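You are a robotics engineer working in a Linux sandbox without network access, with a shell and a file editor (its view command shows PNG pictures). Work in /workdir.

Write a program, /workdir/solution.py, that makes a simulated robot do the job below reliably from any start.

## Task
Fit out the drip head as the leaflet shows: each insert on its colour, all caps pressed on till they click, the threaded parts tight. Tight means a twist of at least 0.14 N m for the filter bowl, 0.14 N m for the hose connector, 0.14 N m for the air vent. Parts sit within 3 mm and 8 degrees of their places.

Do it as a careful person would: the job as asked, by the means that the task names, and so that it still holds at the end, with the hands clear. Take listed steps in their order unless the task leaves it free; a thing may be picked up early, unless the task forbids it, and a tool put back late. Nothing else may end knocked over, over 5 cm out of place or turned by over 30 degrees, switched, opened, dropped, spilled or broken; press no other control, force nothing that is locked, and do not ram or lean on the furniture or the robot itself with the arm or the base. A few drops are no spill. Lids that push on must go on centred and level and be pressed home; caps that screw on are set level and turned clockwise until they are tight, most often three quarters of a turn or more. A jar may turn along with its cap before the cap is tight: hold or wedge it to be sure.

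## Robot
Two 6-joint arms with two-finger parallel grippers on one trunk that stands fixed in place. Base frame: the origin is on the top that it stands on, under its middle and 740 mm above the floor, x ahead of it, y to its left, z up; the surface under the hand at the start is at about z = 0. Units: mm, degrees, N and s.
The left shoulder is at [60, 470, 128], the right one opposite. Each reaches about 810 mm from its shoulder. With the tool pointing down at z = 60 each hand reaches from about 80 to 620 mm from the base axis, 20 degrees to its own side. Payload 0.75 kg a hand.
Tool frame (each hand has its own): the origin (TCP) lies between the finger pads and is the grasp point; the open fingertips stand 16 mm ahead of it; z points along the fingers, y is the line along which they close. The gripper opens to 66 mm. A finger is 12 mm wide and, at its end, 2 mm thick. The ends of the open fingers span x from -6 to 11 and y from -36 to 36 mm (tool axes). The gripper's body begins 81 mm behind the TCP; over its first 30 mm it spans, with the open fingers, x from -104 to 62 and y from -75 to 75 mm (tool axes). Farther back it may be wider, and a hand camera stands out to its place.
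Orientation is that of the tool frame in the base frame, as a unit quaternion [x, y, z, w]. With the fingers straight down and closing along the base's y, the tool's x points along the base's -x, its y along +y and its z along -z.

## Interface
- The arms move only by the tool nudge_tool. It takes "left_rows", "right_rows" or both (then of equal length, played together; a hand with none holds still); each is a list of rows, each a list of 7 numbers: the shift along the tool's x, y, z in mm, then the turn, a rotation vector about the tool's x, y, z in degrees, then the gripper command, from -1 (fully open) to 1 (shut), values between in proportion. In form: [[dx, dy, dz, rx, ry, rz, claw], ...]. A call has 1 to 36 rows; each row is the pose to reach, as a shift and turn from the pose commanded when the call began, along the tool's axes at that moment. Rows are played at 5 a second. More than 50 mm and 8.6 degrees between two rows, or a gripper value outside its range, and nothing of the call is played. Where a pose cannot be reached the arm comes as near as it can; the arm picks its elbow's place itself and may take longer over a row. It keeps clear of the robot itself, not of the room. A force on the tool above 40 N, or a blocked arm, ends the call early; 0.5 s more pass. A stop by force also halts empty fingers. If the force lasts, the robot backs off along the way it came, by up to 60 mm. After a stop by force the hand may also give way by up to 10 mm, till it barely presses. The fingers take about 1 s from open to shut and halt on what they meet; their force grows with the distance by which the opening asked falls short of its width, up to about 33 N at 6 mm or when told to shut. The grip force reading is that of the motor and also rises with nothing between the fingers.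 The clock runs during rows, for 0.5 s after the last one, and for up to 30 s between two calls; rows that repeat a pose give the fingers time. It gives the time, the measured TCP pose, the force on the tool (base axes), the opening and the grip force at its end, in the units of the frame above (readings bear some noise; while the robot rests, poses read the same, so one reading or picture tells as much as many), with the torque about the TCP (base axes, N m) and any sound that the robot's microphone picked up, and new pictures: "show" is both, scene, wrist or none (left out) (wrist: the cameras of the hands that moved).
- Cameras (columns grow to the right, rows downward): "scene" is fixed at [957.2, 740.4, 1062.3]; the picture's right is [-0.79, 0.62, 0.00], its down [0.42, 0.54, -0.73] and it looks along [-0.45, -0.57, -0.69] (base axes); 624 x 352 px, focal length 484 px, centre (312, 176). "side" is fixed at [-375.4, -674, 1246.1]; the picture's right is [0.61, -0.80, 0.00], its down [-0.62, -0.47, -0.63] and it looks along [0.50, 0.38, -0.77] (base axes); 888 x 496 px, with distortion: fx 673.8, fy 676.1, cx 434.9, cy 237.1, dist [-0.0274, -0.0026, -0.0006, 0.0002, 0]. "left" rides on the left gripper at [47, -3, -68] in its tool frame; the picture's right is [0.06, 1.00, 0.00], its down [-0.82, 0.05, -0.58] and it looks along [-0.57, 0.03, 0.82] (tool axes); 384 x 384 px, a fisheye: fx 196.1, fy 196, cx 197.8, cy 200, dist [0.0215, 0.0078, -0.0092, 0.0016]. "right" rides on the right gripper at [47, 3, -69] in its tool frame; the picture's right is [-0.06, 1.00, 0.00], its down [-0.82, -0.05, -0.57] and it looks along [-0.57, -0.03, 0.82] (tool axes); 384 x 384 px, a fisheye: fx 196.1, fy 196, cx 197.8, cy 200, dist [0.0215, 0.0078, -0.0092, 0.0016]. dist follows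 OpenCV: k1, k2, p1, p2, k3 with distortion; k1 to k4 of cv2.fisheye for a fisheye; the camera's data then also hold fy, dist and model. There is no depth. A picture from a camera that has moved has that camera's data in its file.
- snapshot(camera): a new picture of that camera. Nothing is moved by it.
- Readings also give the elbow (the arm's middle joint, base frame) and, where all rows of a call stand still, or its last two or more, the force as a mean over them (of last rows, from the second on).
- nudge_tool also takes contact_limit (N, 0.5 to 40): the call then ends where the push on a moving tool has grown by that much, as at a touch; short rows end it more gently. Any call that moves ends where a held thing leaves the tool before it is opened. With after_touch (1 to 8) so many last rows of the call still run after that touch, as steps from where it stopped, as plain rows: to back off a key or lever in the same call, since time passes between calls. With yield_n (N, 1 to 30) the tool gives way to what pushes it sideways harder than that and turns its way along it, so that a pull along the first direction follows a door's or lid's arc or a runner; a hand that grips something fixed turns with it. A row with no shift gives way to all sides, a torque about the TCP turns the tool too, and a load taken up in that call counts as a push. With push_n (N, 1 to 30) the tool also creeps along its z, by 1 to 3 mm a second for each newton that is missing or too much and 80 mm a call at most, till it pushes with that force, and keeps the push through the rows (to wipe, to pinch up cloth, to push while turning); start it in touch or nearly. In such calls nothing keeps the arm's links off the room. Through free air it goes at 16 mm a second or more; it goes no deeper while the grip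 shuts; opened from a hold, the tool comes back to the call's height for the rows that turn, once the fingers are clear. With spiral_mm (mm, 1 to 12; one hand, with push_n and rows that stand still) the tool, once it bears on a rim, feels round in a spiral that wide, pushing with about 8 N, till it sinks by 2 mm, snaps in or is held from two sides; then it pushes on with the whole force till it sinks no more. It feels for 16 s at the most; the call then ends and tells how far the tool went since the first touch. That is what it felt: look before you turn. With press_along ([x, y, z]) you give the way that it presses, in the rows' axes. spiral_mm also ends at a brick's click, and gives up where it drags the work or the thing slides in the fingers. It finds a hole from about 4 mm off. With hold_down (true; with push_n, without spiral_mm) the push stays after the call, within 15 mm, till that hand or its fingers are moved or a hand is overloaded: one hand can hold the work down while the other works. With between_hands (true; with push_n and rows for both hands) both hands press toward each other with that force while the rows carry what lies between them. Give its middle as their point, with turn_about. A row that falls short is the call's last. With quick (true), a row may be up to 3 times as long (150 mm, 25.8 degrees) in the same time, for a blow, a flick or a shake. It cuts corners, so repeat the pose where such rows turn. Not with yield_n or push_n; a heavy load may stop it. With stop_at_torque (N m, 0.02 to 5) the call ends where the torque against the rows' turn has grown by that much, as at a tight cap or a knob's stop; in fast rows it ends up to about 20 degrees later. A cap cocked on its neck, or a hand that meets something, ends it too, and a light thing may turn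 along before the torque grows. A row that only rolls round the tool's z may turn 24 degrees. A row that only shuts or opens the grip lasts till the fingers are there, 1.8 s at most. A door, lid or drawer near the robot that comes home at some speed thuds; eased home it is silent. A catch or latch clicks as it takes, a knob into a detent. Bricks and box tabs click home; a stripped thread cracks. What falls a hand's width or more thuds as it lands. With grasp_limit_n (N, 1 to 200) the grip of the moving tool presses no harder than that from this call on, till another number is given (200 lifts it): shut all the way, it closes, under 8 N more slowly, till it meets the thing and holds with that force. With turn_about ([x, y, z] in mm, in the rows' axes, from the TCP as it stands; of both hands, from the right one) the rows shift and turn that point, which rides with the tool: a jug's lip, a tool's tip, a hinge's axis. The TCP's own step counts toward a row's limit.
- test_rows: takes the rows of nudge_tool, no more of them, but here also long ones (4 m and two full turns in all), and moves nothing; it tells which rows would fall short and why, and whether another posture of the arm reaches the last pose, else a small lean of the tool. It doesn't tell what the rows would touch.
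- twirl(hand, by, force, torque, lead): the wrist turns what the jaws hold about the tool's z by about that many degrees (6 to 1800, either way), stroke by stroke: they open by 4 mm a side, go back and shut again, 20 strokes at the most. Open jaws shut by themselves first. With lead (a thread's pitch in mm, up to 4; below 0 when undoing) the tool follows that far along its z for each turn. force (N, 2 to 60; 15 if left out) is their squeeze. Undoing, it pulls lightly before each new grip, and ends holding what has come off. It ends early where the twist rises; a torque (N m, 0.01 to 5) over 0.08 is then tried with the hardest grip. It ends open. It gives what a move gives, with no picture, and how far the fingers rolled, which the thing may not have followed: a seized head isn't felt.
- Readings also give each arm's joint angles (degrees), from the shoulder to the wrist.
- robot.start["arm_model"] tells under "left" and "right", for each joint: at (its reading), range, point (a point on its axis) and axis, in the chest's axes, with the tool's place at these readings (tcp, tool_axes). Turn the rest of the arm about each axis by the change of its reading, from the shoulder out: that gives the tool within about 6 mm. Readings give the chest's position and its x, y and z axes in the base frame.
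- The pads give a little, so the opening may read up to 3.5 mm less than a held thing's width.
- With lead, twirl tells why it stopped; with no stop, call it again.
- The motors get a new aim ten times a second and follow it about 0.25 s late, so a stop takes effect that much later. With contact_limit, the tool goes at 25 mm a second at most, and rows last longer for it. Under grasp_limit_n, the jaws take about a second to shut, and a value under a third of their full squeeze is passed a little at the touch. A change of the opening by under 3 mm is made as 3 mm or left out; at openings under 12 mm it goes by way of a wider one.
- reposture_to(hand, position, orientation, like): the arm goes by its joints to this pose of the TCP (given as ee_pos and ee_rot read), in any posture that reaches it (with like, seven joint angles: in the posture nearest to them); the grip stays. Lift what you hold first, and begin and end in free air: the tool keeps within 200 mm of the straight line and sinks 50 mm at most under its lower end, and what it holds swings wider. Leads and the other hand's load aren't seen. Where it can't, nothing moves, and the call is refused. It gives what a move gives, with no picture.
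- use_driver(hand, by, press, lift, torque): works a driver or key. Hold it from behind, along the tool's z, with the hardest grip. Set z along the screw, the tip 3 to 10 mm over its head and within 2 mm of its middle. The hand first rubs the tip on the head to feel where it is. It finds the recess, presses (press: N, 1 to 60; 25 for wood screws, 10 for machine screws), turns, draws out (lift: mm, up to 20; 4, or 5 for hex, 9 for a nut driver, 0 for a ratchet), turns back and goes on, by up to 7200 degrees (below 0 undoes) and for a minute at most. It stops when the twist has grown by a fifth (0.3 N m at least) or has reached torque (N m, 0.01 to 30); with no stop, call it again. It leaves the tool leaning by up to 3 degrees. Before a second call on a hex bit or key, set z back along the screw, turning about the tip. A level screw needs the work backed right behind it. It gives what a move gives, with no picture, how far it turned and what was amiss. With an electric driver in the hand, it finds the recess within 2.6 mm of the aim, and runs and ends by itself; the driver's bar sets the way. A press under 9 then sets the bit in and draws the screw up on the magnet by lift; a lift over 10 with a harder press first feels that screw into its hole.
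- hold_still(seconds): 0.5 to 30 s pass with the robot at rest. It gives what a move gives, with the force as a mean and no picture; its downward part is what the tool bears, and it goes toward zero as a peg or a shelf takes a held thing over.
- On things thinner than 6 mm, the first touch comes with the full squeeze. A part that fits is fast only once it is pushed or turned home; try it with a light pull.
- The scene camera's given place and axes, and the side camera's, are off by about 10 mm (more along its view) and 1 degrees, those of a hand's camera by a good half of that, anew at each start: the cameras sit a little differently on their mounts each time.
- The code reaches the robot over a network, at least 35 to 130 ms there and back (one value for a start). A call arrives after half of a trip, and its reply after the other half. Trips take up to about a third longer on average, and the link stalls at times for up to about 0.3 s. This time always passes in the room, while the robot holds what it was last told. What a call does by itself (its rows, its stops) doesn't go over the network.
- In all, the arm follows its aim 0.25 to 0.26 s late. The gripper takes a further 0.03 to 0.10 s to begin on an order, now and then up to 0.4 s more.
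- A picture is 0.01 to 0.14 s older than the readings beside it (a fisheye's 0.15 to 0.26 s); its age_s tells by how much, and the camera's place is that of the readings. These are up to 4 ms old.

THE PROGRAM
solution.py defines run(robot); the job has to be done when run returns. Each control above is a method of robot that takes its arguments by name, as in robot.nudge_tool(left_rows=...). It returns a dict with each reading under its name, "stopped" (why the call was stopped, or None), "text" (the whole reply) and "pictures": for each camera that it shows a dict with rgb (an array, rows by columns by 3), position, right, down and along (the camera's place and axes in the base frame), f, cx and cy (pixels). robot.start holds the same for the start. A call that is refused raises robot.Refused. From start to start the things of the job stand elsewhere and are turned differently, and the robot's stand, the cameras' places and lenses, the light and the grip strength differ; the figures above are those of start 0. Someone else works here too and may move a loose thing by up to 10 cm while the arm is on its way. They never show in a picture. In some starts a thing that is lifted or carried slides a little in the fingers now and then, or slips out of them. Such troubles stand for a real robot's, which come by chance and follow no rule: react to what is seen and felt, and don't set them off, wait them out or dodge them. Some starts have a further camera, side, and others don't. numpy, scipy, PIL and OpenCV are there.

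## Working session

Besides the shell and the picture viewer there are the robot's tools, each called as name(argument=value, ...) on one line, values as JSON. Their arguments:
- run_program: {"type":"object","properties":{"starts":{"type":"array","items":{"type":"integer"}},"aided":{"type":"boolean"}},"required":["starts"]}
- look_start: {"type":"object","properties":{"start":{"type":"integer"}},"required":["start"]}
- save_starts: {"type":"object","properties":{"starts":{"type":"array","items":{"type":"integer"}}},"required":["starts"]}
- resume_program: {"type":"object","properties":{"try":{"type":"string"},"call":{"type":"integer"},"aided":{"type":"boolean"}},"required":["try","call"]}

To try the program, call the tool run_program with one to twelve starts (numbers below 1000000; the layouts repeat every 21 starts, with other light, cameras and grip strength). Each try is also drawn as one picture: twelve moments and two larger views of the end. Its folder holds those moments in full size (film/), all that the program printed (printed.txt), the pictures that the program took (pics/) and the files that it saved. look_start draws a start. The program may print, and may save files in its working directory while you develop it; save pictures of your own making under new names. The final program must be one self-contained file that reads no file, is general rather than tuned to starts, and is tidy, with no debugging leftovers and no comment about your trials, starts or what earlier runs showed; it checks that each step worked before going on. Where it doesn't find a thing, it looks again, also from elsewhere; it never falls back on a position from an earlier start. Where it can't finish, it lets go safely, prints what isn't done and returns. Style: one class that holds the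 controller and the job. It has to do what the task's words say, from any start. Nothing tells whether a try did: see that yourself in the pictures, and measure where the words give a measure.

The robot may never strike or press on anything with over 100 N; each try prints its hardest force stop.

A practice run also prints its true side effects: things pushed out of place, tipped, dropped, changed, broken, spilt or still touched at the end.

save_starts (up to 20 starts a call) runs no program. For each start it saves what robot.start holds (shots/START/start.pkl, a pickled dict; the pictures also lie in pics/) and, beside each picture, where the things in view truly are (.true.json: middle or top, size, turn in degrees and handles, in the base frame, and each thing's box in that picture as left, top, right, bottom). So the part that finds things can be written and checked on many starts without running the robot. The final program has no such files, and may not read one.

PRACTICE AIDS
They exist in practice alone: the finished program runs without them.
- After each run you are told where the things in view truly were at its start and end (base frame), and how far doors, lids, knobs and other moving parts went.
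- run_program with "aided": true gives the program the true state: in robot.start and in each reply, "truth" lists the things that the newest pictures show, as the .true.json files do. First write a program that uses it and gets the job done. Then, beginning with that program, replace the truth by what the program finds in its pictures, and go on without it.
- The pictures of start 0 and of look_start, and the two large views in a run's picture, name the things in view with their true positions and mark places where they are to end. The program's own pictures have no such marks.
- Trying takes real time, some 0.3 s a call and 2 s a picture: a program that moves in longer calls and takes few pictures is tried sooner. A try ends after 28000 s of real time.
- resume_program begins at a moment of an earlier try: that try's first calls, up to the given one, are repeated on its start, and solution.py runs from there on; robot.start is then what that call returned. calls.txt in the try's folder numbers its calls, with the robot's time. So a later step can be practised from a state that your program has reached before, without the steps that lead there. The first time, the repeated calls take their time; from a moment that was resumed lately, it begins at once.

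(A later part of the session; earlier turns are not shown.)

```bash
cd /workdir && cat src/a_head.py src/b_math.py src/c_core.py
```

```text
"""Fits out the drip head: inserts, clear caps, blanking caps, filter screen, bowl, connector and vent.

The hand cameras do all the measuring. The drip head serves as the calibration target for the arms' joint
offsets, the fingers as that for the cameras' mounts. Poses are 4 x 4 matrices; units are mm and degrees.
"""
import re
from contextlib import suppress
from types import SimpleNamespace as Record

import cv2
import numpy as np
from scipy.optimize import least_squares
from scipy.spatial.transform import Rotation

HANDS = ("left", "right")
UP = np.array([0.0, 0.0, 1.0])

# The arms: shoulder places, link offsets, joint limits kept by the planner, and how the joints give way.
SHOULDER = {"left": np.array([60.0, 470.0, 128.0]), "right": np.array([60.0, -470.0, 128.0])}
JOINT_SIGN = {"left": np.array([-1, 1, 1, -1, 1, -1]), "right": np.ones(6)}
LINKS = np.array([[0, 0, 0], [59.55, 0, 300], [0, 0, 300], [0, 0, 0], [0, 0, 0], [0, 0, 199.8]])
JOINT_LOW = np.array([-150, -90, 26, -120, 12, -165])
JOINT_HIGH = np.array([150, 64, 151, 120, 121, 165])
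ELBOW_ROOM, ELBOW_BENT = 128.0, 54.0
JOINT_SAG = np.array([[0, 0.95, 0, 0, 0, 0], [0, 0.7, 0.33, 0, 0, 0], [0, 0.18, -0.1, 0, 0.21, 0]])
JOINT_PLAY, PLAY_PER_SAG = np.array([0.16, 0.42, 0.25, 0.13, 0.18, 0.14]), np.array([0, 0.57, 0.65, 0, 0, 0])
JOINT_STIFFNESS = np.array([80, 430, 227, 20, 37, 10]) * np.pi / 180
FULL_OPENING = 66.0

# A finger's outline as its hand's camera sees it: (from, to, samples), y counted from the half opening.
FINGER_EDGES = [((14.6, 15.18, -15.53), (8.5, 1.85, 14.5), 20),
                ((7.3, 0.25, 14.16), (2.8, 0.24, 13.57), 6),
                ((-3.0, 0.48, 8.6), (-24.1, 6.5, -50.1), 30)]
FINGER_SHADE = [[(8.5, 0.2, 15.5), (0, 0.2, 14), (-33, 9, -76), (-20, 30, -95), (20, 70, -85), (28, 70, -62),
                 (22, 31, -51)],
                [(27, 12, -42), (27, 50, -42), (32, 50, -75), (10, 12, -75)]]
PINCH = (3.5, 0.0, 12.0)

# Colours as they look once the table's wood has been balanced to WOOD.
WOOD = np.array([225.0, 172.0, 100.0])
COLOURS = {"board": (205, 150, 90), "grey": (128, 122, 116), "thread": (95, 90, 85), "dark": (60, 55, 50),
           "red": (205, 55, 45), "blue": (50, 90, 170), "yellow": (225, 185, 45), "clear": (185, 175, 150),
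           "milky": (200, 190, 175),
           "orange": (215, 100, 35), "green": (55, 135, 55), "mesh": (150, 100, 50)}

# The drip head in its own frame: origin on the table under the middle of the outlets, y toward the filter.
OUTLETS = [(x, y, colour) for x, row in ((-28, ("dark", "blue", "red", "yellow")), (28, ("yellow", "dark", "blue", "red")))
           for y, colour in zip((-75, -25, 25, 75), row)]
SOCKET, STUDS = (0, 143.2), {"connector": (-34, 208.7), "vent": (34, 208.7)}
HEAD_CYLINDERS = ([(x, y, r, z0, z1, c) for x, y, colour in OUTLETS
                   for r, z0, z1, c in ((18.5, 38, 39.1, colour), (13.3, 39.1, 46.1, "dark"), (9.7, 46.1, 55.6, "dark"))]
                  + [(*SOCKET, 27.9, 12, 38, "grey"), (*SOCKET, 20.4, 38, 48.9, "thread"), (*SOCKET, 5.8, 48.9, 66, "thread")]
                  + [(*stud, 8.8, 36.7, 50, "grey") for stud in STUDS.values()])
HEAD_BOXES = [((-59.7, -101.5, 12), (59.7, 103.4, 38)), ((-50.1, 194.1, 12), (50.1, 223.5, 36.7)),
              ((-9, 100, 16), (9, 200, 34))]

# The loose parts as stacks of cylinders (radius, from, to, colour), upright on the table.
INSERTS, THREADED = ("red", "blue", "yellow"), ("bowl", "connector", "vent")
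SHAPES = {**{colour: [(5.8, 0.5, 33.4, colour)] for colour in INSERTS},
          "cap": [(13.35, 0, 28.5, "clear"), (13.35, 28.5, 31.9, "milky"), (2.2, 31.9, 42.5, "milky")],
          "blank": [(13.5, 0, 15.3, "dark")],
          "screen": [(14.8, 0, 6.8, "red"), (13.5, 6.8, 48.4, "mesh"), (14.8, 48.4, 55.2, "red")],
          "bowl": [(26.7, 0, 15.3, "dark"), (23.7, 15.3, 63, "dark"), (21, 63, 66, "dark")],
          "connector": [(15.6, 0, 17, "orange"), (7.9, 17, 40, "orange"), (6.4, 40, 44, "orange")],
          "vent": [(15.5, 0, 14.5, "green"), (13.7, 14.5, 29, "green"), (10.1, 29, 37, "green"), (4, 37, 41, "green")]}

# Where each part is pinched: the height above its foot, and its width there.
GRIPS = {**{colour: (25, 12) for colour in INSERTS}, "cap": (22, 27), "blank": (9, 27), "screen": (44, 28),
         "bowl": (52, 48), "connector": (30, 16), "vent": (27, 27)}
TIGHTENING_GRIPS = {**GRIPS, "connector": (11, 31)}
REVERSIBLE = (*INSERTS, "screen")

# By how much the narrow end of a lying part dips.
DIPS = {"connector": 18.5, "vent": 7.0, "bowl": 3.5}

# Angles between the fingers and a part's axis, by how far the part is tipped when it is taken and when it is put down.
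SLANTS = {(0, 0): (0, 12, 24, 36, -12, -24), (90, 0): (48, 55, 61, -42, -48), (90, 90): (90, -90, 70, -70, 110, -110),
          (180, 90): (135, 125, 145, -135, -125, -145)}

# The threads' pitch, and the wrist's torque (N m, its own friction included) as a thread runs free, is tight and ends.
PITCH, RUNNING, TIGHT, HARD_STOP = 3.0, 0.18, 0.26, 0.36

# Heights of a part's foot on the head: where it first meets its place, and where it is home.
ENTRY = {**{colour: 56 for colour in INSERTS}, "cap": 56, "blank": 56, "screen": 66, "bowl": 53, "connector": 50, "vent": 50}
HOME = {**{colour: 38 for colour in INSERTS}, "cap": 46, "blank": 46, "screen": 38, "bowl": 38, "connector": 37, "vent": 37}

# The leaflet's steps: which part goes where.
STEPS = ([(colour, (x, y)) for x, y, colour in OUTLETS if colour in INSERTS]
         + [("cap", (x, y)) for x, y, colour in OUTLETS if colour in INSERTS]
         + [("blank", (x, y)) for x, y, colour in OUTLETS if colour not in INSERTS]
         + [("screen", SOCKET), ("bowl", SOCKET), *STUDS.items()])

# The robot's own bases and its camera post, as cylinders on the table.
STANDS = ([(*SHOULDER[hand][:2], radius, 0, top) for hand in HANDS for radius, top in ((104, 20), (62, 190))]
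          + [(0, 0, 48, 0, 60), (-5, 0, 35, 0, 130), (-30, 0, 35, 0, 400)])
MAP_CORNER, MAP_CELL, MAP_SIZE = np.array([-150.0, -800.0, 0.0]), 5.0, (190, 300)

# The part of each shape that shows a tint, where that is not all of it.
KINDS_BY_TINT = {"red": ("red", "screen"), "blue": ("blue",), "yellow": ("yellow",), "orange": ("connector",),
                 "green": ("vent",), "grey": ("cap", "blank", "bowl")}
TINTED = {"cap": [(13.4, 27, 32, "milky")], "screen": SHAPES["screen"][2:]}
BOARD = ((-72, -112, 0), (72, 232, 12))

# The wooden rack that stands loose on the table, in its own frame.
RACK_PLATE = ((-71, -47, 0), (71, 47, 10))
RACK_COLLARS = [(x, y, 11, 10, 23) for x in (-50, 0, 50) for y in (-25, 25)]
def turn(rotvec):
    """Rotation matrix of a rotation vector in degrees."""
    return Rotation.from_rotvec(rotvec, degrees=True).as_matrix()


def rotvec(matrix):
    return Rotation.from_matrix(matrix).as_rotvec(degrees=True)


def pose(position=(0, 0, 0), axes=np.eye(3)):
    position, axes = np.asarray(position, float), np.asarray(axes, float)
    out = np.zeros(np.broadcast_shapes(position.shape[:-1], axes.shape[:-2]) + (4, 4))
    out[..., :3, :3], out[..., :3, 3], out[..., 3, 3] = axes, position, 1
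    return out


def step(vector):
    """The pose that a shift and a rotation vector, six numbers in all, stand for."""
    vector = np.asarray(vector, float)
    return pose(vector[..., :3], turn(vector[..., 3:]))


def unstep(matrix):
    return np.concatenate([matrix[..., :3, 3], rotvec(matrix[..., :3, :3])], -1)


def shifted(matrix, shift):
    return pose(matrix[..., :3, 3] + shift, matrix[..., :3, :3])


def carry(matrix, points):
    return np.asarray(points, float) @ matrix[:3, :3].T + matrix[:3, 3]


def unit(vectors):
    return vectors / (np.linalg.norm(vectors, axis=-1, keepdims=True) + 1e-9)


def angle_between(a, b):
    return np.degrees(np.arccos(np.clip(np.sum(unit(a) * unit(b), -1), -1, 1)))


def axis_turn(axis, degrees):
    """Rotation matrices about y (axis 1) or z (axis 2)."""
    c, s = np.cos(np.radians(degrees)), np.sin(np.radians(degrees))
    i, j = (axis + 1) % 3, (axis + 2) % 3
    out = np.zeros(np.shape(degrees) + (3, 3))
    out[..., axis, axis], out[..., i, i], out[..., j, j], out[..., j, i], out[..., i, j] = 1, c, c, s, -s
    return out


def forward(hand, joints):
    """Tool poses at these joint angles."""
    position, axes = SHOULDER[hand], np.eye(3)
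    for k, axis in enumerate((2, 1, 1, 2, 1, 2)):
        axes = axes @ axis_turn(axis, joints[..., k])
        position = position + axes @ LINKS[k]
    return pose(position, axes)


def tool_rates(hand, joints, point=(0, 0, 0)):
    """How far a point of the tool moves for a degree of each joint."""
    places = forward(hand, joints + np.vstack([np.zeros(6), 0.01 * np.eye(6)]))[:, :3] @ (*point, 1)
    return (places[1:] - places[0]) / 0.01


def inverse(hand, tool):
    """Elbow-up joint angles for these tool poses; out of reach, the arm comes out straight."""
    axes = tool[..., :3, :3]
    wrist = tool[..., :3, 3] - LINKS[5, 2] * axes[..., 2] - SHOULDER[hand]
    upper, fore, crank = np.linalg.norm(LINKS[1]), LINKS[2, 2], np.arctan2(LINKS[1, 0], LINKS[1, 2])
    bend = np.arccos(np.clip((np.sum(wrist ** 2, -1) - upper ** 2 - fore ** 2) / (2 * upper * fore), -1, 1))
    lean = (np.arctan2(np.hypot(wrist[..., 0], wrist[..., 1]), wrist[..., 2])
            - np.arctan2(fore * np.sin(bend), upper + fore * np.cos(bend)))
    waist = np.arctan2(wrist[..., 1], wrist[..., 0])
    rest = np.swapaxes(axis_turn(2, np.degrees(waist)) @ axis_turn(1, np.degrees(lean + bend)), -1, -2) @ axes
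    return np.degrees(np.stack([waist, lean - crank, bend + crank, np.arctan2(rest[..., 1, 2], rest[..., 0, 2]),
                                np.arccos(np.clip(rest[..., 2, 2], -1, 1)),
                                np.arctan2(rest[..., 2, 1], -rest[..., 2, 0])], -1))


def slack(joints):
    """How far each joint sags from its aim under the arm's weight, and the half width of its friction play."""
    sag = np.sin(np.radians(np.cumsum(joints[[1, 2, 4]]) + (11.2, 0, 0))) @ JOINT_SAG
    return sag, JOINT_PLAY + PLAY_PER_SAG * np.abs(sag)


def joint_margin(hand, tool):
    """Degrees to the nearest joint limit, or to where the elbow leans too far out to the robot's side."""
    joints = inverse(hand, tool)
    lean = LINKS[1, 2] * np.prod(np.sin(np.radians(joints[..., :2])), -1) * np.sign(SHOULDER[hand][1])
    return np.minimum(np.minimum(joints - JOINT_LOW, JOINT_HIGH - joints).min(-1), (ELBOW_ROOM - lean) / 3)


def stretch(hand, tool):
    """By how many degrees the elbow is straighter than is good: its friction then reads as a large force on the tool."""
    return np.maximum(ELBOW_BENT - inverse(hand, tool)[..., 2], 0)


def hand_axes(heading, pitch=0.0):
    """Tool axes with the camera looking toward the heading, and the fingers pitched that way from straight down."""
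    return axis_turn(2, heading) @ axis_turn(1, 180 - np.asarray(pitch, float))


def level_axes(direction):
    """Axes with z up and x across this direction."""
    return axis_turn(2, np.degrees(np.arctan2(direction[1], direction[0])) + 90)


def bearing(hand, point):
    return np.degrees(np.arctan2(point[1] - SHOULDER[hand][1], point[0] - SHOULDER[hand][0]))


def project(lens, points):
    """Pixels of points given in the frame of a fisheye camera."""
    off_axis = np.hypot(points[..., 0], points[..., 1]) + 1e-9
    theta = np.arctan2(off_axis, points[..., 2])
    scale = theta * np.polyval([*lens["dist"][::-1], 1], theta ** 2) / off_axis
    return points[..., :2] * scale[..., None] * (lens["f"], lens["fy"]) + (lens["cx"], lens["cy"])


def unproject(lens, pixels):
    flat = (np.asarray(pixels, float) - (lens["cx"], lens["cy"])) / (lens["f"], lens["fy"])
    bent = np.linalg.norm(flat, axis=-1, keepdims=True) + 1e-9
    theta = bent
    for _ in range(4):
        theta = bent / np.polyval([*lens["dist"][::-1], 1], theta ** 2)
    return np.concatenate([flat / bent * np.sin(theta), np.cos(theta)], -1)


def sample(image, pixels):
    """Bilinear values of an image; zero outside it."""
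    flat = np.asarray(pixels, np.float32).reshape(-1, 2)
    padded = np.pad(flat, ((0, 1024 - len(flat) % 1024), (0, 0))).reshape(-1, 1024, 2)
    values = cv2.remap(image, padded, None, cv2.INTER_LINEAR).reshape(-1, *image.shape[2:])
    return values[:len(flat)].reshape(pixels.shape[:-1] + image.shape[2:])


def tints(image, glare):
    """Masks of the colours that matter, in a picture balanced on the table's wood; glare bleaches yellow."""
    logs = np.log(image + 8)
    warm, golden, light = logs[..., 0] - logs[..., 1], logs[..., 1] - logs[..., 2], image[..., 1]
    excess = golden - np.interp(light, (60, 170, 210, 250), (0.58, 0.51, 0.45, 0.36))
    sallow = cv2.GaussianBlur(golden - warm, (0, 0), 1)
    sallow -= np.maximum(cv2.medianBlur(np.clip(sallow * 250, 0, 255).astype(np.uint8), 71) / 250, 0.26)
    ruddy = warm > np.maximum(0.22 + 0.4 * golden, 0.4)
    found = {"red": ruddy & (golden < warm - 0.1),
             "orange": ruddy & (golden >= warm - 0.1),
             "yellow": (warm > -0.1) & (warm < 0.42) & (excess > -0.05) & (sallow > np.interp(light, (70, 200), (0.3, 0.1))),
             "green": (warm < -0.12) & (golden > 0.22),
             "blue": (golden < -0.08) & (warm < 0.1)}
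    found["yellow"] |= (golden > 1.25) & (warm > 0) & (warm < 0.56)
    bleached = glare & (image[..., 2] > 1.15 * cv2.medianBlur(np.clip(image[..., 2], 0, 255).astype(np.uint8), 71))
    found["yellow"] |= bleached & grown(found["yellow"] & grown(bleached, 3), 14)
    found["blue"] |= grown(found["blue"], 2) & (excess < -0.25) & (warm < 0.22)
    plain = ~np.any(list(found.values()), 0)
    found["grey"] = plain & ((excess < -0.16) | (light < 50))
    found["wood"] = plain & ~found["grey"]
    return found


def cast(eye, rays, cylinders, boxes=()):
    """Distance, index (-1 for none) and whether it is an end face, of the first solid that each ray meets."""
    solids = np.array([c[:5] for c in cylinders], float)
    rays = np.where(np.abs(rays) < 1e-9, 1e-9, rays)
    offset = eye[:2] - solids[:, :2]
    a, b = np.sum(rays[:, :2] ** 2, 1)[:, None], rays[:, :2] @ offset.T
    root = b * b - a * (np.sum(offset ** 2, 1) - solids[:, 2] ** 2)
    wall_in, wall_out = ((-b + s * np.sqrt(np.maximum(root, 0))) / a for s in (-1, 1))
    low, high = ((solids[:, k] - eye[2]) / rays[:, 2:] for k in (3, 4))
    enter = np.maximum(wall_in, np.minimum(low, high))
    met = (root > 0) & (enter > 0) & (enter < np.minimum(wall_out, np.maximum(low, high)))
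    distances, ends = [np.where(met, enter, np.inf)], [enter > wall_in]
    for corners in boxes:
        planes = (np.array(corners)[:, None] - eye) / rays
        enter = planes.min(0).max(1, keepdims=True)
        distances.append(np.where((enter > 0) & (enter < planes.max(0).min(1, keepdims=True)), enter, np.inf))
        ends.append(planes.min(0)[:, 2:] == enter)
    distances, rows = np.hstack(distances), np.arange(len(rays))
    first = distances.argmin(1)
< truncated lines 287-583 >
...t_to(push, len(path))):
            sag, play = slack(joints)
            lag = np.clip(lag + change * play / 0.1, -play, play)
            torques = -force * np.degrees(tool_rates(hand, joints, PINCH)[:, 2]) / 1000
            aims.append(joints - sag + lag + torques / JOINT_STIFFNESS)
        reply = self.send(hand, forward(hand, np.array(aims + aims[-1:] * rest)), **options)
        if free and not reply["stopped"]:
            miss = np.clip(self.joints(hand) - path[-1], -1, 1)
            arm.command, arm.doubt = forward(hand, inverse(hand, arm.command) + arm.doubt * miss), max(0.3, 0.6 * arm.doubt)
        return reply

    def between(self, start, goal, stride, swing=6.5):
        """Poses along the straight way, the start left out."""
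        shift, spin = goal[:3, 3] - start[:3, 3], rotvec(goal[:3, :3] @ start[:3, :3].T)
        count = int(max(1, np.ceil(np.linalg.norm(shift) / stride), np.ceil(np.linalg.norm(spin) / swing)))
        return [pose(start[:3, 3] + k / count * shift, turn(k / count * spin) @ start[:3, :3]) for k in range(1, count + 1)]

    def go(self, hand, *goals, stride=38.0, opening=None, look=False):
        """Moves through the goals in free air; gives the view from the last one if asked to look."""
        poses = [self.tool(hand)]
        for goal in goals:
            poses += self.between(poses[-1], goal, stride)
        return self.follow(hand, poses[1:], opening, look)

    def follow(self, hand, poses, opening=None, look=False):
        """Plays poses in free air, and backs off if it meets something."""
        options = {"show": "wrist", "rest": 1} if look else {}
        poses, reached = [self.tool(hand), *poses], 1
        for _ in range(3):
            reply = self.play(hand, poses[reached:], opening, free=True, **options)
            stop = reply["stopped"] or ""
            reached = np.linalg.norm(unstep(np.linalg.inv(self.tool(hand)) @ poses), axis=1).argmin()
            if not ("left the tool" in stop and not self.arms[hand].held or "force" in stop and stretch(hand, poses[reached])):
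                break
        if stop:
            if "left the tool" not in stop:
                self.play(hand, poses[max(0, reached - 2):reached + 1][::-1])
            raise self.Setback(f"the {hand} hand was stopped: {stop}")
        if np.linalg.norm(self.tool(hand)[:3, 3] - poses[-1][:3, 3]) > 30:
            raise self.Setback(f"the {hand} hand fell short of its goal")
        if look:
            return self.view(hand, reply) if hand in reply["pictures"] else self.snap(hand)

    def sweep(self, hand, start, goal):
        """Poses along the joints' even way between two poses, without the sag of that way."""
        joints = inverse(hand, np.array([start, goal]))
        for count in range(1, 200):
            share = np.linspace(0, 1, count + 1)
            poses = forward(hand, joints[0] + share[:, None] * (joints[1] - joints[0]))
            poses[:, 2, 3] = np.maximum(poses[:, 2, 3], np.interp(share, (0, 1), (start[2, 3], goal[2, 3])))
            strides = unstep(np.linalg.inv(poses[:-1]) @ poses[1:])
            if np.linalg.norm(strides[:, :3], axis=1).max() < 36 and np.linalg.norm(strides[:, 3:], axis=1).max() < 7:
                break
        return [*poses[1:-1], goal]

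    def raised(self, hand, low, height):
        """The pose above this one at the height, or as near to that as the arm reaches."""
        ladder = shifted(low, np.linspace(max(0, height - low[2, 3]), 0, 20)[:, None] * UP)
        reached = (joint_margin(hand, ladder) > 3) & ((stretch(hand, ladder) < 6) | (ladder[:, 2, 3] < low[2, 3] + 70))
        return ladder[reached.argmax()] if reached.any() else low

    def travel(self, hand, goal, opening=None, look=False):
        """Moves up, over all things and down to the goal, drawing the arm in where the way is narrow."""
        arm, start = self.arms[hand], self.tool(hand)
        height = max([66] + [c[4] for c in self.head_solids()]) + 40 + (GRIPS[arm.held.kind][0] if arm.held else 0)
        ways = []
        if np.linalg.norm((goal - start)[:2, 3]) < 15 and np.linalg.norm(rotvec(goal[:3, :3] @ start[:3, :3].T)) < 12:
            return self.go(hand, goal, stride=20, opening=opening, look=look)
        for higher, nearer in ((0, 0), (0, 60), (60, 0), (60, 130), (130, 130)):
            above_start, above_goal = (self.raised(hand, end, height + higher) for end in (start, goal))
            over = self.sweep(hand, above_start, above_goal)
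            if nearer:
                via = over[(len(over) - 1) // 2]
                via = shifted(via, nearer * unit((SHOULDER[hand] - via[:3, 3]) * (1, 1, 0)))
                if joint_margin(hand, via) < 0:
                    continue
                over = self.sweep(hand, above_start, via) + self.sweep(hand, via, above_goal)
            up = self.between(start, above_start, 30) if above_start[2, 3] > start[2, 3] + 8 else []
            down = self.between(above_goal, goal, 25) if above_goal[2, 3] > goal[2, 3] else []
            room = self.clearance(np.array(over), arm.opening, arm.held, carried=arm.hold).min()
            ways.append((room + 3 * min(0, joint_margin(hand, np.array(over)).min()), up + over + down))
            if ways[-1][0] > 15:
                break
        return self.follow(hand, max(ways, key=lambda way: way[0])[1], opening, look)

    def roll(self, hand, degrees, swing, rest=0, **options):
        """Turns the wrist alone, clockwise as seen from behind the hand, by this swing a row."""
        count = int(np.ceil(abs(degrees) / swing))
        angles = np.r_[np.arange(1, count + 1) / count, np.ones(rest)] * degrees
        return self.send(hand, spun(self.arms[hand].command, angles), swing=24, **options)

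    def grip(self, hand, opening, rest=0, **options):
        arm = self.arms[hand]
        arm.opening = float(np.clip(opening, 0, FULL_OPENING))
        return self.send(hand, np.array([arm.command] * (1 + rest)), **options)

    # ------------------------------------------------------------------ pictures

    def snap(self, hand):
        return self.view(hand, self.call("snapshot", camera=hand))

    def view(self, hand, reply):
        """A hand camera's picture, balanced on the table's wood, with the arm's state at that time."""
        arm, lens = self.arms[hand], reply["pictures"][hand]
        image = cv2.GaussianBlur(lens["rgb"].astype(np.float32), (0, 0), 0.5)
        view = Record(hand=hand, lens=lens, image=image, joints=self.joints(hand), width=self.width(hand),
                      camera=self.tool(hand) @ arm.mount)
        view.free = view.beyond_hand = self.past_the_hand(view)
        if arm.held:
            view.free = view.free * ~grown(silhouette(view, self.tool(hand) @ arm.hold, SHAPES[arm.held.kind]), 6)
        red, green, blue = image[view.free > 0].T
        woody = (red > 1.1 * green) & (red < 1.6 * green) & (green > 1.15 * blue) & (green < 2.4 * blue) & (red > 90)
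        if woody.sum() > 500:
            image *= (WOOD / np.median(image[view.free > 0][woody], 0)).astype(np.float32)
        view.tints = tints(image, lens["rgb"][..., :2].min(2) > 240)
        return view

    def past_the_hand(self, view):
        """1 where the picture shows something other than the lens's rim or the gripper."""
        arm = self.arms[view.hand]
        shade = ((arm.rays[..., 2] < 0.47) | (arm.rays @ arm.mount[2, :3] < 0.1)).astype(np.uint8)
        for side in (-1, 1):
            for corners in FINGER_SHADE:
                rim = np.concatenate(np.linspace(corners, np.roll(corners, -1, 0), 8, endpoint=False, axis=1))
                rim = (rim + (0, view.width / 2, 0)) * (1, side, 1)
                cv2.fillPoly(shade, [project(view.lens, carry(np.linalg.inv(arm.mount), rim)).round().astype(np.int32)], 1)
        shade[[0, -1]] = shade[:, [0, -1]] = 1
        return 1 - cv2.dilate(shade, np.ones((5, 5), np.uint8)).astype(np.float32)

    # ------------------------------------------------------------------ calibration

    def measure_mount(self, view):
        """Finds where the camera sits on its hand from the outlines of the empty fingers."""
        arm = self.arms[view.hand]
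        points = np.vstack([np.linspace(a, b, n) for a, b, n in FINGER_EDGES]) + (0, view.width / 2, 0)
        tangents = np.vstack([np.tile(unit(np.subtract(b, a)), (n, 1)) for a, b, n in FINGER_EDGES])
        points, tangents = np.vstack([points, points * (1, -1, 1)]), np.vstack([tangents, tangents * (-1, 1, -1)])

        def edges(body, _=None):
            return (points, *image_normals(view.lens, body, points, tangents), np.full((len(points), 3), 60.0))

        origin = pose(arm.given_mount[:3, 3])
        guesses = np.stack(np.meshgrid(*(np.arange(-n, n + 1, 3.0) for n in (15, 12, 21))), -1).reshape(-1, 3)
        pixels = project(view.lens, (points - origin[:3, 3] - guesses[:, None]) @ arm.given_mount[:3, :3])
        across, light = 4 * edges(np.linalg.inv(arm.given_mount))[2], np.log(view.image.mean(2) + 30)
        support = np.clip(sample(light, pixels + across) - sample(light, pixels - across), -0.7, 0.7).sum(1)
        guess = shifted(arm.given_mount, guesses[support.argmax()])
        fit = track(view, np.linalg.inv(guess), edges, (6, 6, 6, 0.6, 0.6, 0.6), (6, 4, 3, 2, 2), origin)
        if fit.share < 0.5:
            return False
        arm.finger_fits.append((np.linalg.inv(fit.pose), origin, self.weights(fit.information, 0.15, 0.2)))
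        if len(arm.finger_fits) == 1:
            arm.mount = arm.finger_fits[0][0]
        return True

    @staticmethod
    def weights(information, shift, swing):
        """Whitens the misses of a fitted pose, allowing for this much error of the model as well."""
        spread = np.linalg.inv(information + 1e-4 * np.eye(6)) + np.diag([shift ** 2] * 3 + [swing ** 2] * 3)
        return np.linalg.cholesky(np.linalg.inv(spread)).T

    def head_solids(self):
        return HEAD_CYLINDERS + [c for part in self.fitted for c in placed(SHAPES[part.kind], *part.seat)]

    def head_edges(self, view, body):
        cylinders = self.head_solids()
        eye, axes = np.linalg.inv(body)[:3, 3], body[:3, :3]
        points, tangents, owners = edge_points(eye, HEAD_CYLINDERS, HEAD_BOXES[:2])
        on_box = owners >= len(HEAD_CYLINDERS)
        owners = owners + on_box * (len(cylinders) - len(HEAD_CYLINDERS))
        pixels, normals = image_normals(view.lens, body, points, tangents)
        keep = sample(view.free, pixels) > 0.99
        points, pixels, normals, owners, on_box = (a[keep] for a in (points, pixels, normals, owners, on_box))
        paints = np.array([COLOURS[c[5]] for c in cylinders] + [COLOURS["grey"]] * len(HEAD_BOXES) + [COLOURS["board"]])
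        hits = [cast(eye, unproject(view.lens, pixels + s * normals) @ axes, cylinders, HEAD_BOXES) for s in (-2.2, -0.6, 0.6, 2.2)]
        colours = [paints[index] * np.where(end, 1, 0.72)[:, None] for _, index, end in hits]
        distance = np.linalg.norm(points - eye, axis=1)
        seen = (((hits[1][1] == owners) | (hits[2][1] == owners)) & (np.minimum(hits[1][0], hits[2][0]) > distance - 7)
                & np.all([(h[1] < len(HEAD_CYLINDERS)) | (h[1] >= len(cylinders)) for h in hits], 0))
        plain = np.all(colours[0] == colours[1], 1) & np.all(colours[2] == colours[3], 1)
        contrasts = colours[3] - colours[0]
        size = np.linalg.norm(contrasts, axis=1)
        keep = seen & np.where(on_box, size > 80, plain & (size > 28))
        return points[keep], pixels[keep], normals[keep], contrasts[keep]

    def sight_head(self, view, rough=False, head=None):
        """Measures the camera's pose against the head; what the arm's model lacks becomes its local correction."""
        arm = self.arms[view.hand]
        modelled = forward(view.hand, view.joints + arm.offsets)
        body = np.linalg.inv(modelled @ arm.mount) @ (self.head if head is None else head)
        spread, reaches = ((12, 12, 12, 4, 4, 4), (10, 8, 6, 4, 3, 2, 2)) if rough else ((2, 2, 2, 0.5, 0.5, 0.5), (5, 3, 2))
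        fit = track(view, body, lambda b, _: self.head_edges(view, b), spread, reaches, np.linalg.inv(body))
        if fit.count < 50 or fit.share < 0.45:
            return None
        view.camera = self.head @ np.linalg.inv(fit.pose)
        arm.local = np.linalg.inv(modelled) @ view.camera @ np.linalg.inv(arm.mount)
        return Record(hand=view.hand, joints=view.joints, head=fit.pose, weights=self.weights(fit.information, 0.6, 0.2),
                      count=fit.count, share=fit.share)

    def calibrate(self):
        """Solves for the head's place, the joint offsets and the cameras' mounts from all sightings."""
        def unpack(x):
            return pose((x[0], x[1], 0), axis_turn(2, x[2])), dict(zip(HANDS, x[3:].reshape(2, 12)))

        def mount(hand, errors):
            given = self.arms[hand].given_mount
            return pose(given[:3, 3] + errors[6:9], turn(errors[9:]) @ given[:3, :3])

        def misses(x):
            head, errors = unpack(x)
            out = []
            for hand, arm in self.arms.items():
                out.append(errors[hand] / (1.1, 0.6, 0.6, 2.5, 2, 2.5, 6, 6, 9, 0.5, 0.5, 0.5))
                for measured, origin, weights in arm.finger_fits:
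                    out.append(weights @ unstep(np.linalg.inv(origin) @ measured @ np.linalg.inv(mount(hand, errors[hand])) @ origin))
                own = [s for s in self.sightings if s.hand == hand]
                if own:
                    cameras = forward(hand, np.array([s.joints for s in own]) + errors[hand][:6]) @ mount(hand, errors[hand])
                    gaps = unstep(np.linalg.inv(cameras) @ head @ np.linalg.inv([s.head for s in own]))
                    out.append(np.einsum("nij,nj->ni", [s.weights for s in own], gaps).ravel())
            return np.concatenate(out)

        start = [*self.head[:2, 3], rotvec(self.head[:3, :3])[2]]
        for arm in self.arms.values():
            start += [*arm.offsets, *(arm.mount - arm.given_mount)[:3, 3], *rotvec(arm.mount[:3, :3] @ arm.given_mount[:3, :3].T)]
        self.head, errors = unpack(least_squares(misses, start, loss="soft_l1", f_scale=2, max_nfev=12).x)
        for hand, arm in self.arms.items():
            arm.offsets, arm.mount, arm.local = errors[hand][:6], mount(hand, errors[hand]), np.eye(4)

    def spot_head(self, view):
        """The head's rough pose, from its pattern of coloured rings; None if it is not in view."""
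        grid = level_grid(view, 39, 3.0, 150)
        maps = {c: cv2.GaussianBlur(sample(view.tints[c] * view.free, pixels_of(view, grid)), (0, 0), 2.5)
                for c in (*INSERTS, "grey")}
        marks = ([(x, y, np.minimum(maps[c], 0.2) + 0.2 * maps[c]) for x, y, c in OUTLETS if c in INSERTS]
                 + [(0, y, np.minimum(maps["grey"], 0.2)) for y in (-50, 0, 50)])
        support, head = best_placement(grid, marks, range(0, 360, 4))
        return head if support > 1.1 else None
```

```bash
cd /workdir && cat src/d_survey.py src/e_parts.py
```

```text
    # ------------------------------------------------------------------ finding the head

    def overlook(self, hand, point, distance, swing=0.0, pitch=0.0):
        """The tool pose whose camera has this point in the middle of its free field."""
        axes = hand_axes(bearing(hand, point) + swing, pitch)
        return pose(np.asarray(point, float) - distance * axes[:, 2] - axes @ self.arms[hand].given_mount[:3, 3], axes)

    def park(self, hand):
        goal = pose((300, np.sign(SHOULDER[hand][1]) * 440, 230), hand_axes(0))
        if np.linalg.norm((self.tool(hand) - goal)[:3, 3]) > 40:
            self.travel(hand, goal)

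    def find_head(self):
        """Looks over the table till the head is found, first roughly and then by its edges."""
        for hand, x, y in (("right", 320, -110), ("left", 320, 90), ("right", 300, -260), ("left", 300, 260),
                           ("right", 200, -110), ("left", 200, 110)):
            point, swing = (x, y, 39), -bearing(hand, (x, y)) / 2
            for distance in (230, 200, 180):
                view = self.look_at(hand, point, distance, swing)
                self.head = view and self.spot_head(view)
                if self.head is None:
                    break
                centred = np.linalg.norm(self.head[:2, 3] - point[:2]) < 50
                sighting = self.sight_head(view, rough=True) if centred else None
                if sighting:
                    self.sightings.append(sighting)
                    self.calibrate()
                    return
                point = carry(self.head, (0, 0, 39))
        raise self.Setback("the drip head was not found")

    def reachable_overlook(self, hand, point, distance, swing=0.0, pitch=0.0):
        """The same, with less swing and another pitch as far as the reach calls for it."""
        goals = [self.overlook(hand, point, distance, swing * share, pitch + more) for share, mores in
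                 ((1, (0, 6, -6, 12)), (0.6, (6, -6, 12, -12, 20)), (0.3, (12, 20, 28)), (0, (-12, -20, 20, 28, 36, 44)))
                 for more in mores]
        return next((goal for goal in goals if joint_margin(hand, goal) > 8 and not stretch(hand, goal)), None)

    def look_at(self, hand, point, distance, swing=0.0, pitch=0.0):
        """The view of a point from above; None if this hand can't get there safely."""
        goal = self.reachable_overlook(hand, point, distance, swing, pitch)
        if goal is None or self.clearance(goal[None], FULL_OPENING)[0] < 10:
            return None
        try:
            self.park(HANDS[hand == "left"])
            return self.travel(hand, goal, FULL_OPENING, look=True)
        except self.Setback:
            return None

    def calibrate_arm(self, hand):
        """Sights the head from several postures."""
        side = np.sign(SHOULDER[hand][1])
        for y, distance, swing, pitch in ((10, 200, 30, 0), (40, 150, 60, 0), (0, 150, 85, 10), (30, 170, 10, 25),
                                          (50, 140, -15, 0), (30, 160, -55, 5), (60, 190, 30, -8)):
            point = carry(self.head, (0, side * y + 50 * (side > 0), 39))
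            view = self.look_at(hand, point, distance, side * swing, pitch)
            if view:
                self.measure_mount(view)
                self.learn_from(view)
        if sum(s.hand == hand for s in self.sightings) < 4:
            raise self.Setback(f"the {hand} hand could not be calibrated on the drip head")

    def learn_from(self, view):
        known = sum(s.hand == view.hand for s in self.sightings)
        sighting = self.sight_head(view, rough=known < 3)
        if sighting is None and known < 3 and (spotted := self.spot_head(view)) is not None:
            sighting = self.sight_head(view, rough=True, head=spotted)
        if sighting:
            self.sightings.append(sighting)
            self.calibrate()

    # ------------------------------------------------------------------ finding the parts

    def head_masks(self, view):
        """The pixels of the head's coloured rings and fitted parts, and those of the whole head."""
        rings, whole = np.zeros((2, *view.free.shape), bool)
        for x, y, *cylinder in self.head_solids():
            mask = whole if cylinder[3] in ("grey", "thread") else rings
            mask |= silhouette(view, self.head @ pose((x, y, 0)), [cylinder])
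        for corners in HEAD_BOXES:
            whole |= shadow(view, carry(self.head, np.stack(np.meshgrid(*np.transpose(corners)), -1).reshape(-1, 3)))
        return grown(rings, 3), grown(rings | whole, 4)

    def boxes(self):
        """The flat-topped things on the table, each with the frame in which it is given."""
        return ([(self.head, box) for box in (*HEAD_BOXES, BOARD) if self.head is not None]
                + [(self.rack, RACK_PLATE)] * (self.rack is not None))

    def floor_at(self, spot):
        """The height of what lies under this spot."""
        return max([0.0] + [box[1][2] for frame, box in self.boxes() if box_gap(frame, box, (*spot[:2], 0)) < 0])

    def spot_rack(self, view):
        """Notes the rack's pose if the view shows its pattern of dark holes in wooden collars."""
        grid = level_grid(view, 22, 2.0, 120)
        pixels = pixels_of(view, grid)
        light = cv2.GaussianBlur(np.log(sample(view.image[..., 1], pixels) + 20), (0, 0), 0.6)
        wooden = sample(view.tints["wood"] * view.free, pixels)
        ring = [(round(4.4 * np.cos(a)), round(4.4 * np.sin(a))) for a in np.arange(8) * np.pi / 4]
        holes = np.min([np.roll(light, at, (0, 1)) * np.roll(wooden, at, (0, 1)) for at in ring], 0) - light
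        holes = cv2.dilate(np.clip(holes / 0.25, 0, 1), np.ones((2, 2), np.uint8)) + 0.1 * np.clip(holes, 0, 1)
        support, rack = best_placement(grid, [(x, y, holes) for x, y, *_ in RACK_COLLARS], range(0, 180, 2))
        if support > 4.6:
            self.rack = rack

    def survey(self, hand, turned=0):
        """Looks over this hand's side of the table and round the head."""
        side = np.sign(SHOULDER[hand][1])
        points = [SHOULDER[hand] * (1, 1, 0) + reach * axis_turn(2, -side * (angle + turned))[:, 0] for angle, reach in
                  ((28, 450), (4, 450), (2, 290), (4, 165), (50, 160), (92, 200), (86, 400), (64, 420), (55, 290), (28, 300))]
        points += [carry(self.head, (105, y, 0)) for y in ((-110, 0) if side < 0 else (220, 100))]
        for point in points:
            view = self.look_at(hand, point, 240 - turned, side * turned)
            if view:
                self.take_stock(view)

    def take_stock(self, view):
        """Adds what a view shows to the list of loose parts and to the map; gives the parts that it showed."""
        self.spot_rack(view)
        rings, head = self.head_masks(view)
        eye, shown = view.camera[:3, 3], []
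        for seen in self.spot_parts(view, rings, head):
            gaps = [np.linalg.norm((middle(seen) - middle(part))[:2]) / (1 if part.kind == seen.kind else 0.6)
                    for part in self.parts]
            weight = seen.score ** 2 * (200 / seen.distance) ** 2 * ((eye - middle(seen))[2] / seen.distance) ** 3
            if gaps and min(gaps) < 22:
                part = self.parts[int(np.argmin(gaps))]
            else:
                part = Record(kind=seen.kind, votes=0.0, quality=0.0, failures=0, examined=False)
                self.parts.append(part)
            if part.kind != seen.kind:
                part.votes -= weight
                if part.votes > 0:
                    continue
                part.kind, part.votes, part.quality, part.examined = seen.kind, 0.0, 0.0, False
            part.votes = min(part.votes + weight, 1.5)
            if (weight > 0.2 and min(gaps) > 8) if part.examined else weight > 0.7 * part.quality:
                part.pose, part.quality, part.examined = seen.pose, weight, False
            shown.append(part)
        plain = (view.free > 0) & ~head
        for part in self.parts:
            area = silhouette(view, part.pose, SHAPES[part.kind])
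            ray = middle(part) - eye
            if (not among(part, shown) and angle_between(ray, -UP) < 45 and area.any()
                    and plain[grown(area, 3)].all() and view.tints["wood"][area].mean() > 0.8):
                part.votes -= 0.6 * (200 / np.linalg.norm(ray)) ** 2
        self.parts = [part for part in self.parts if part.votes > 0]
        self.map_table(view)
        return shown

    def map_table(self, view):
        wood = cv2.erode((view.tints["wood"] * view.free).astype(np.float32), np.ones((3, 3), np.uint8))
        self.wood_seen |= ((sample(wood, pixels_of(view, self.cells)) > 0.9)
                           & (angle_between(self.cells - view.camera[:3, 3], -UP) < 58))

    def raise_walls(self):
        """Takes all that is not the table's top for a wall: a leaning one ahead, like the leaflet, an upright one beside."""
        cells = self.cells
        table = self.wood_seen | (box_gap(self.head, BOARD, cells) < 10)
        for x, y, radius in ([(*c[:2], c[2] + 35) for c in STANDS]
                             + [(*middle(p)[:2], GRIPS[p.kind][1] / 2 + 10) for p in self.parts if p.votes > 0.3]):
            table |= np.hypot(cells[..., 0] - x, cells[..., 1] - y) < radius
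        table = cv2.morphologyEx(table.astype(np.uint8), cv2.MORPH_OPEN, np.ones((7, 7), np.uint8))
        labels = cv2.connectedComponents(table, connectivity=4)[1]
        table = labels == labels[tuple(((self.head[:3, 3] - MAP_CORNER) / MAP_CELL).astype(int)[:2])]
        wall = cv2.morphologyEx((~table & (cells[..., 0] > 60)).astype(np.uint8), cv2.MORPH_OPEN, np.ones((13, 13), np.uint8))
        inside, outside = (cv2.distanceTransform(m, cv2.DIST_L2, 5) * MAP_CELL for m in (wall, 1 - wall))
        self.walls, self.table = outside - inside, table

    def spot_parts(self, view, rings, head):
        """The loose parts that this view shows, each with the resting pose that best explains its patch of colour."""
        red, grey, found = view.tints["red"] & ~rings, view.tints["grey"] & ~head & ~grown(view.tints["blue"], 2), []
        free = view.free > 0
        for patch in self.patches(view, red | grey, head):
            if 0.1 < red[patch].mean() < 0.5 and (part := self.explain(view, patch, ("screen",), (90,))) and part.score > 0.55:
                found.append(part)
                free &= ~grown(patch, 3)
        masks = [(view.tints[tint] & ~rings, kinds, 0.5) for tint, kinds in KINDS_BY_TINT.items() if tint != "grey"]
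        for mask, kinds, least in masks + [(grey, None, 0.5), (self.bulges(view, grey), None, 0.72)]:
            for patch in self.patches(view, free & mask, head):
                part = self.explain(view, patch, kinds or self.grey_kinds(view, patch))
                if part and part.score > least:
                    found.append(part)
        return found

    @staticmethod
    def bulges(view, mask):
        """What sticks out from patches that run out of the picture, like a cap seen against the edge of an arm's base."""
        radius = 20 * view.lens["f"] / max(view.camera[2, 3] - 25, 60)
        solid = (mask | (view.free == 0)).astype(np.uint8)
        labels = cv2.connectedComponents(solid)[1]
        narrow = (cv2.distanceTransform(solid, cv2.DIST_L2, 5) < radius).astype(np.uint8)
        return (labels == labels[0, 0]) & (cv2.distanceTransform(narrow, cv2.DIST_L2, 5) > radius + 1)

    def grey_kinds(self, view, patch):
        """What a grey patch may be: a clear cap is about as light as the table, the black parts only in their sheen."""
        red, core = view.image[..., 0] + 8, ~grown(~patch, 2)
        lightness = np.percentile(red[core if core.any() else patch], 20) / np.median(red[grown(patch, 9) & ~grown(patch, 2)])
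        clear = lightness > 0.6 and self.wanted("cap") > 0
        return ("cap",) * int(clear) + ("blank", "bowl") * int(lightness < 0.68 or not clear)

    @staticmethod
    def patches(view, mask, head):
        """The mask's patches that are wholly in view and have the table's wood round them."""
        hidden = grown(view.free == 0, 1)
        mask = cv2.morphologyEx((mask & (view.free > 0)).astype(np.uint8), cv2.MORPH_OPEN, np.ones((3, 3), np.uint8))
        for contour in cv2.findContours(mask, cv2.RETR_EXTERNAL, cv2.CHAIN_APPROX_NONE)[0]:
            patch = cv2.drawContours(np.zeros_like(mask), [contour], 0, 1, -1) > 0
            if 20 < patch.sum() < 30000 and not (patch & hidden).any():
                around = grown(patch, 6) & ~grown(patch, 3) & ~head & ~hidden
                if not around.any() or view.tints["wood"][around].mean() > 0.45:
                    yield patch

    def explain(self, view, patch, kinds, tips=(0, 90)):
        """The part and resting pose whose outline overlaps the patch best."""
        centre, area, best = np.argwhere(patch).mean(0)[::-1], patch.sum(), None
        rough = on_level(view, centre, 15)
        if np.linalg.norm(rough - view.camera[:3, 3]) > 450 or angle_between(rough - view.camera[:3, 3], -UP) > 52:
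            return None
        for kind in kinds:
            guesses = [(0, 0, shapes[kind]) for shapes in (SHAPES, TINTED) if kind in shapes and 0 in tips]
            for tip, heading, shape in guesses + [(90, heading, SHAPES[kind]) for heading in headings(kind, 15)]:
                spot = rough
                for _ in range(3):
                    body = resting(kind, spot, self.floor_at(spot), tip, heading)
                    tinted = carry(body, balance(shape) * UP)
                    spot = spot + on_level(view, centre, tinted[2]) - tinted
                drawn = silhouette(view, body, shape)
                common = np.count_nonzero(drawn & patch)
                score = common / (np.count_nonzero(drawn) + area - common) - (0.1 if kind in INSERTS else 0.13) * (tip > 0)
                if best is None or score > best.score:
                    best = Record(kind=kind, pose=body, score=score, distance=np.linalg.norm(spot - view.camera[:3, 3]))
        return best

    def sight_part(self, view, kind, body, spread, reaches, axes, least=0.4):
        """Fits a part's outline in the picture, from a pose in the base frame; None if it is not there.

        The spread is how far that pose may be off, along and about the given axes.
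        """
        solids = placed(SHAPES[kind])
        colours = np.array([c[5] for c in solids] + ["none"])

        def edges(body, reach):
            eye = np.linalg.inv(body)[:3, 3]
            points, tangents, _ = edge_points(eye, solids, spacing=1.3)
            pixels, normals = image_normals(view.lens, body, points, tangents)
            sides = [cast(eye, unproject(view.lens, pixels + s * normals) @ body[:3, :3], solids) for s in (0.3, -0.3)]
            contrasts = np.subtract(*(sample(view.image, pixels + s * (reach + 0.5) * normals) for s in (1, -1)))
            keep = ((colours[sides[0][1]] != colours[sides[1][1]]) & (sample(view.beyond_hand, pixels) > 0.99)
                    & (np.abs(np.sum(unit(points - eye) * tangents, 1)) < 0.985))
            return points[keep], pixels[keep], normals[keep], contrasts[keep]

        pivot = pose((0, 0, GRIPS[kind][0]), body[:3, :3].T @ axes)
        fit = track(view, np.linalg.inv(view.camera) @ body, edges, spread, reaches, pivot)
        fit.pose = view.camera @ fit.pose
        return fit if fit.count >= 12 and fit.share > least else None
```

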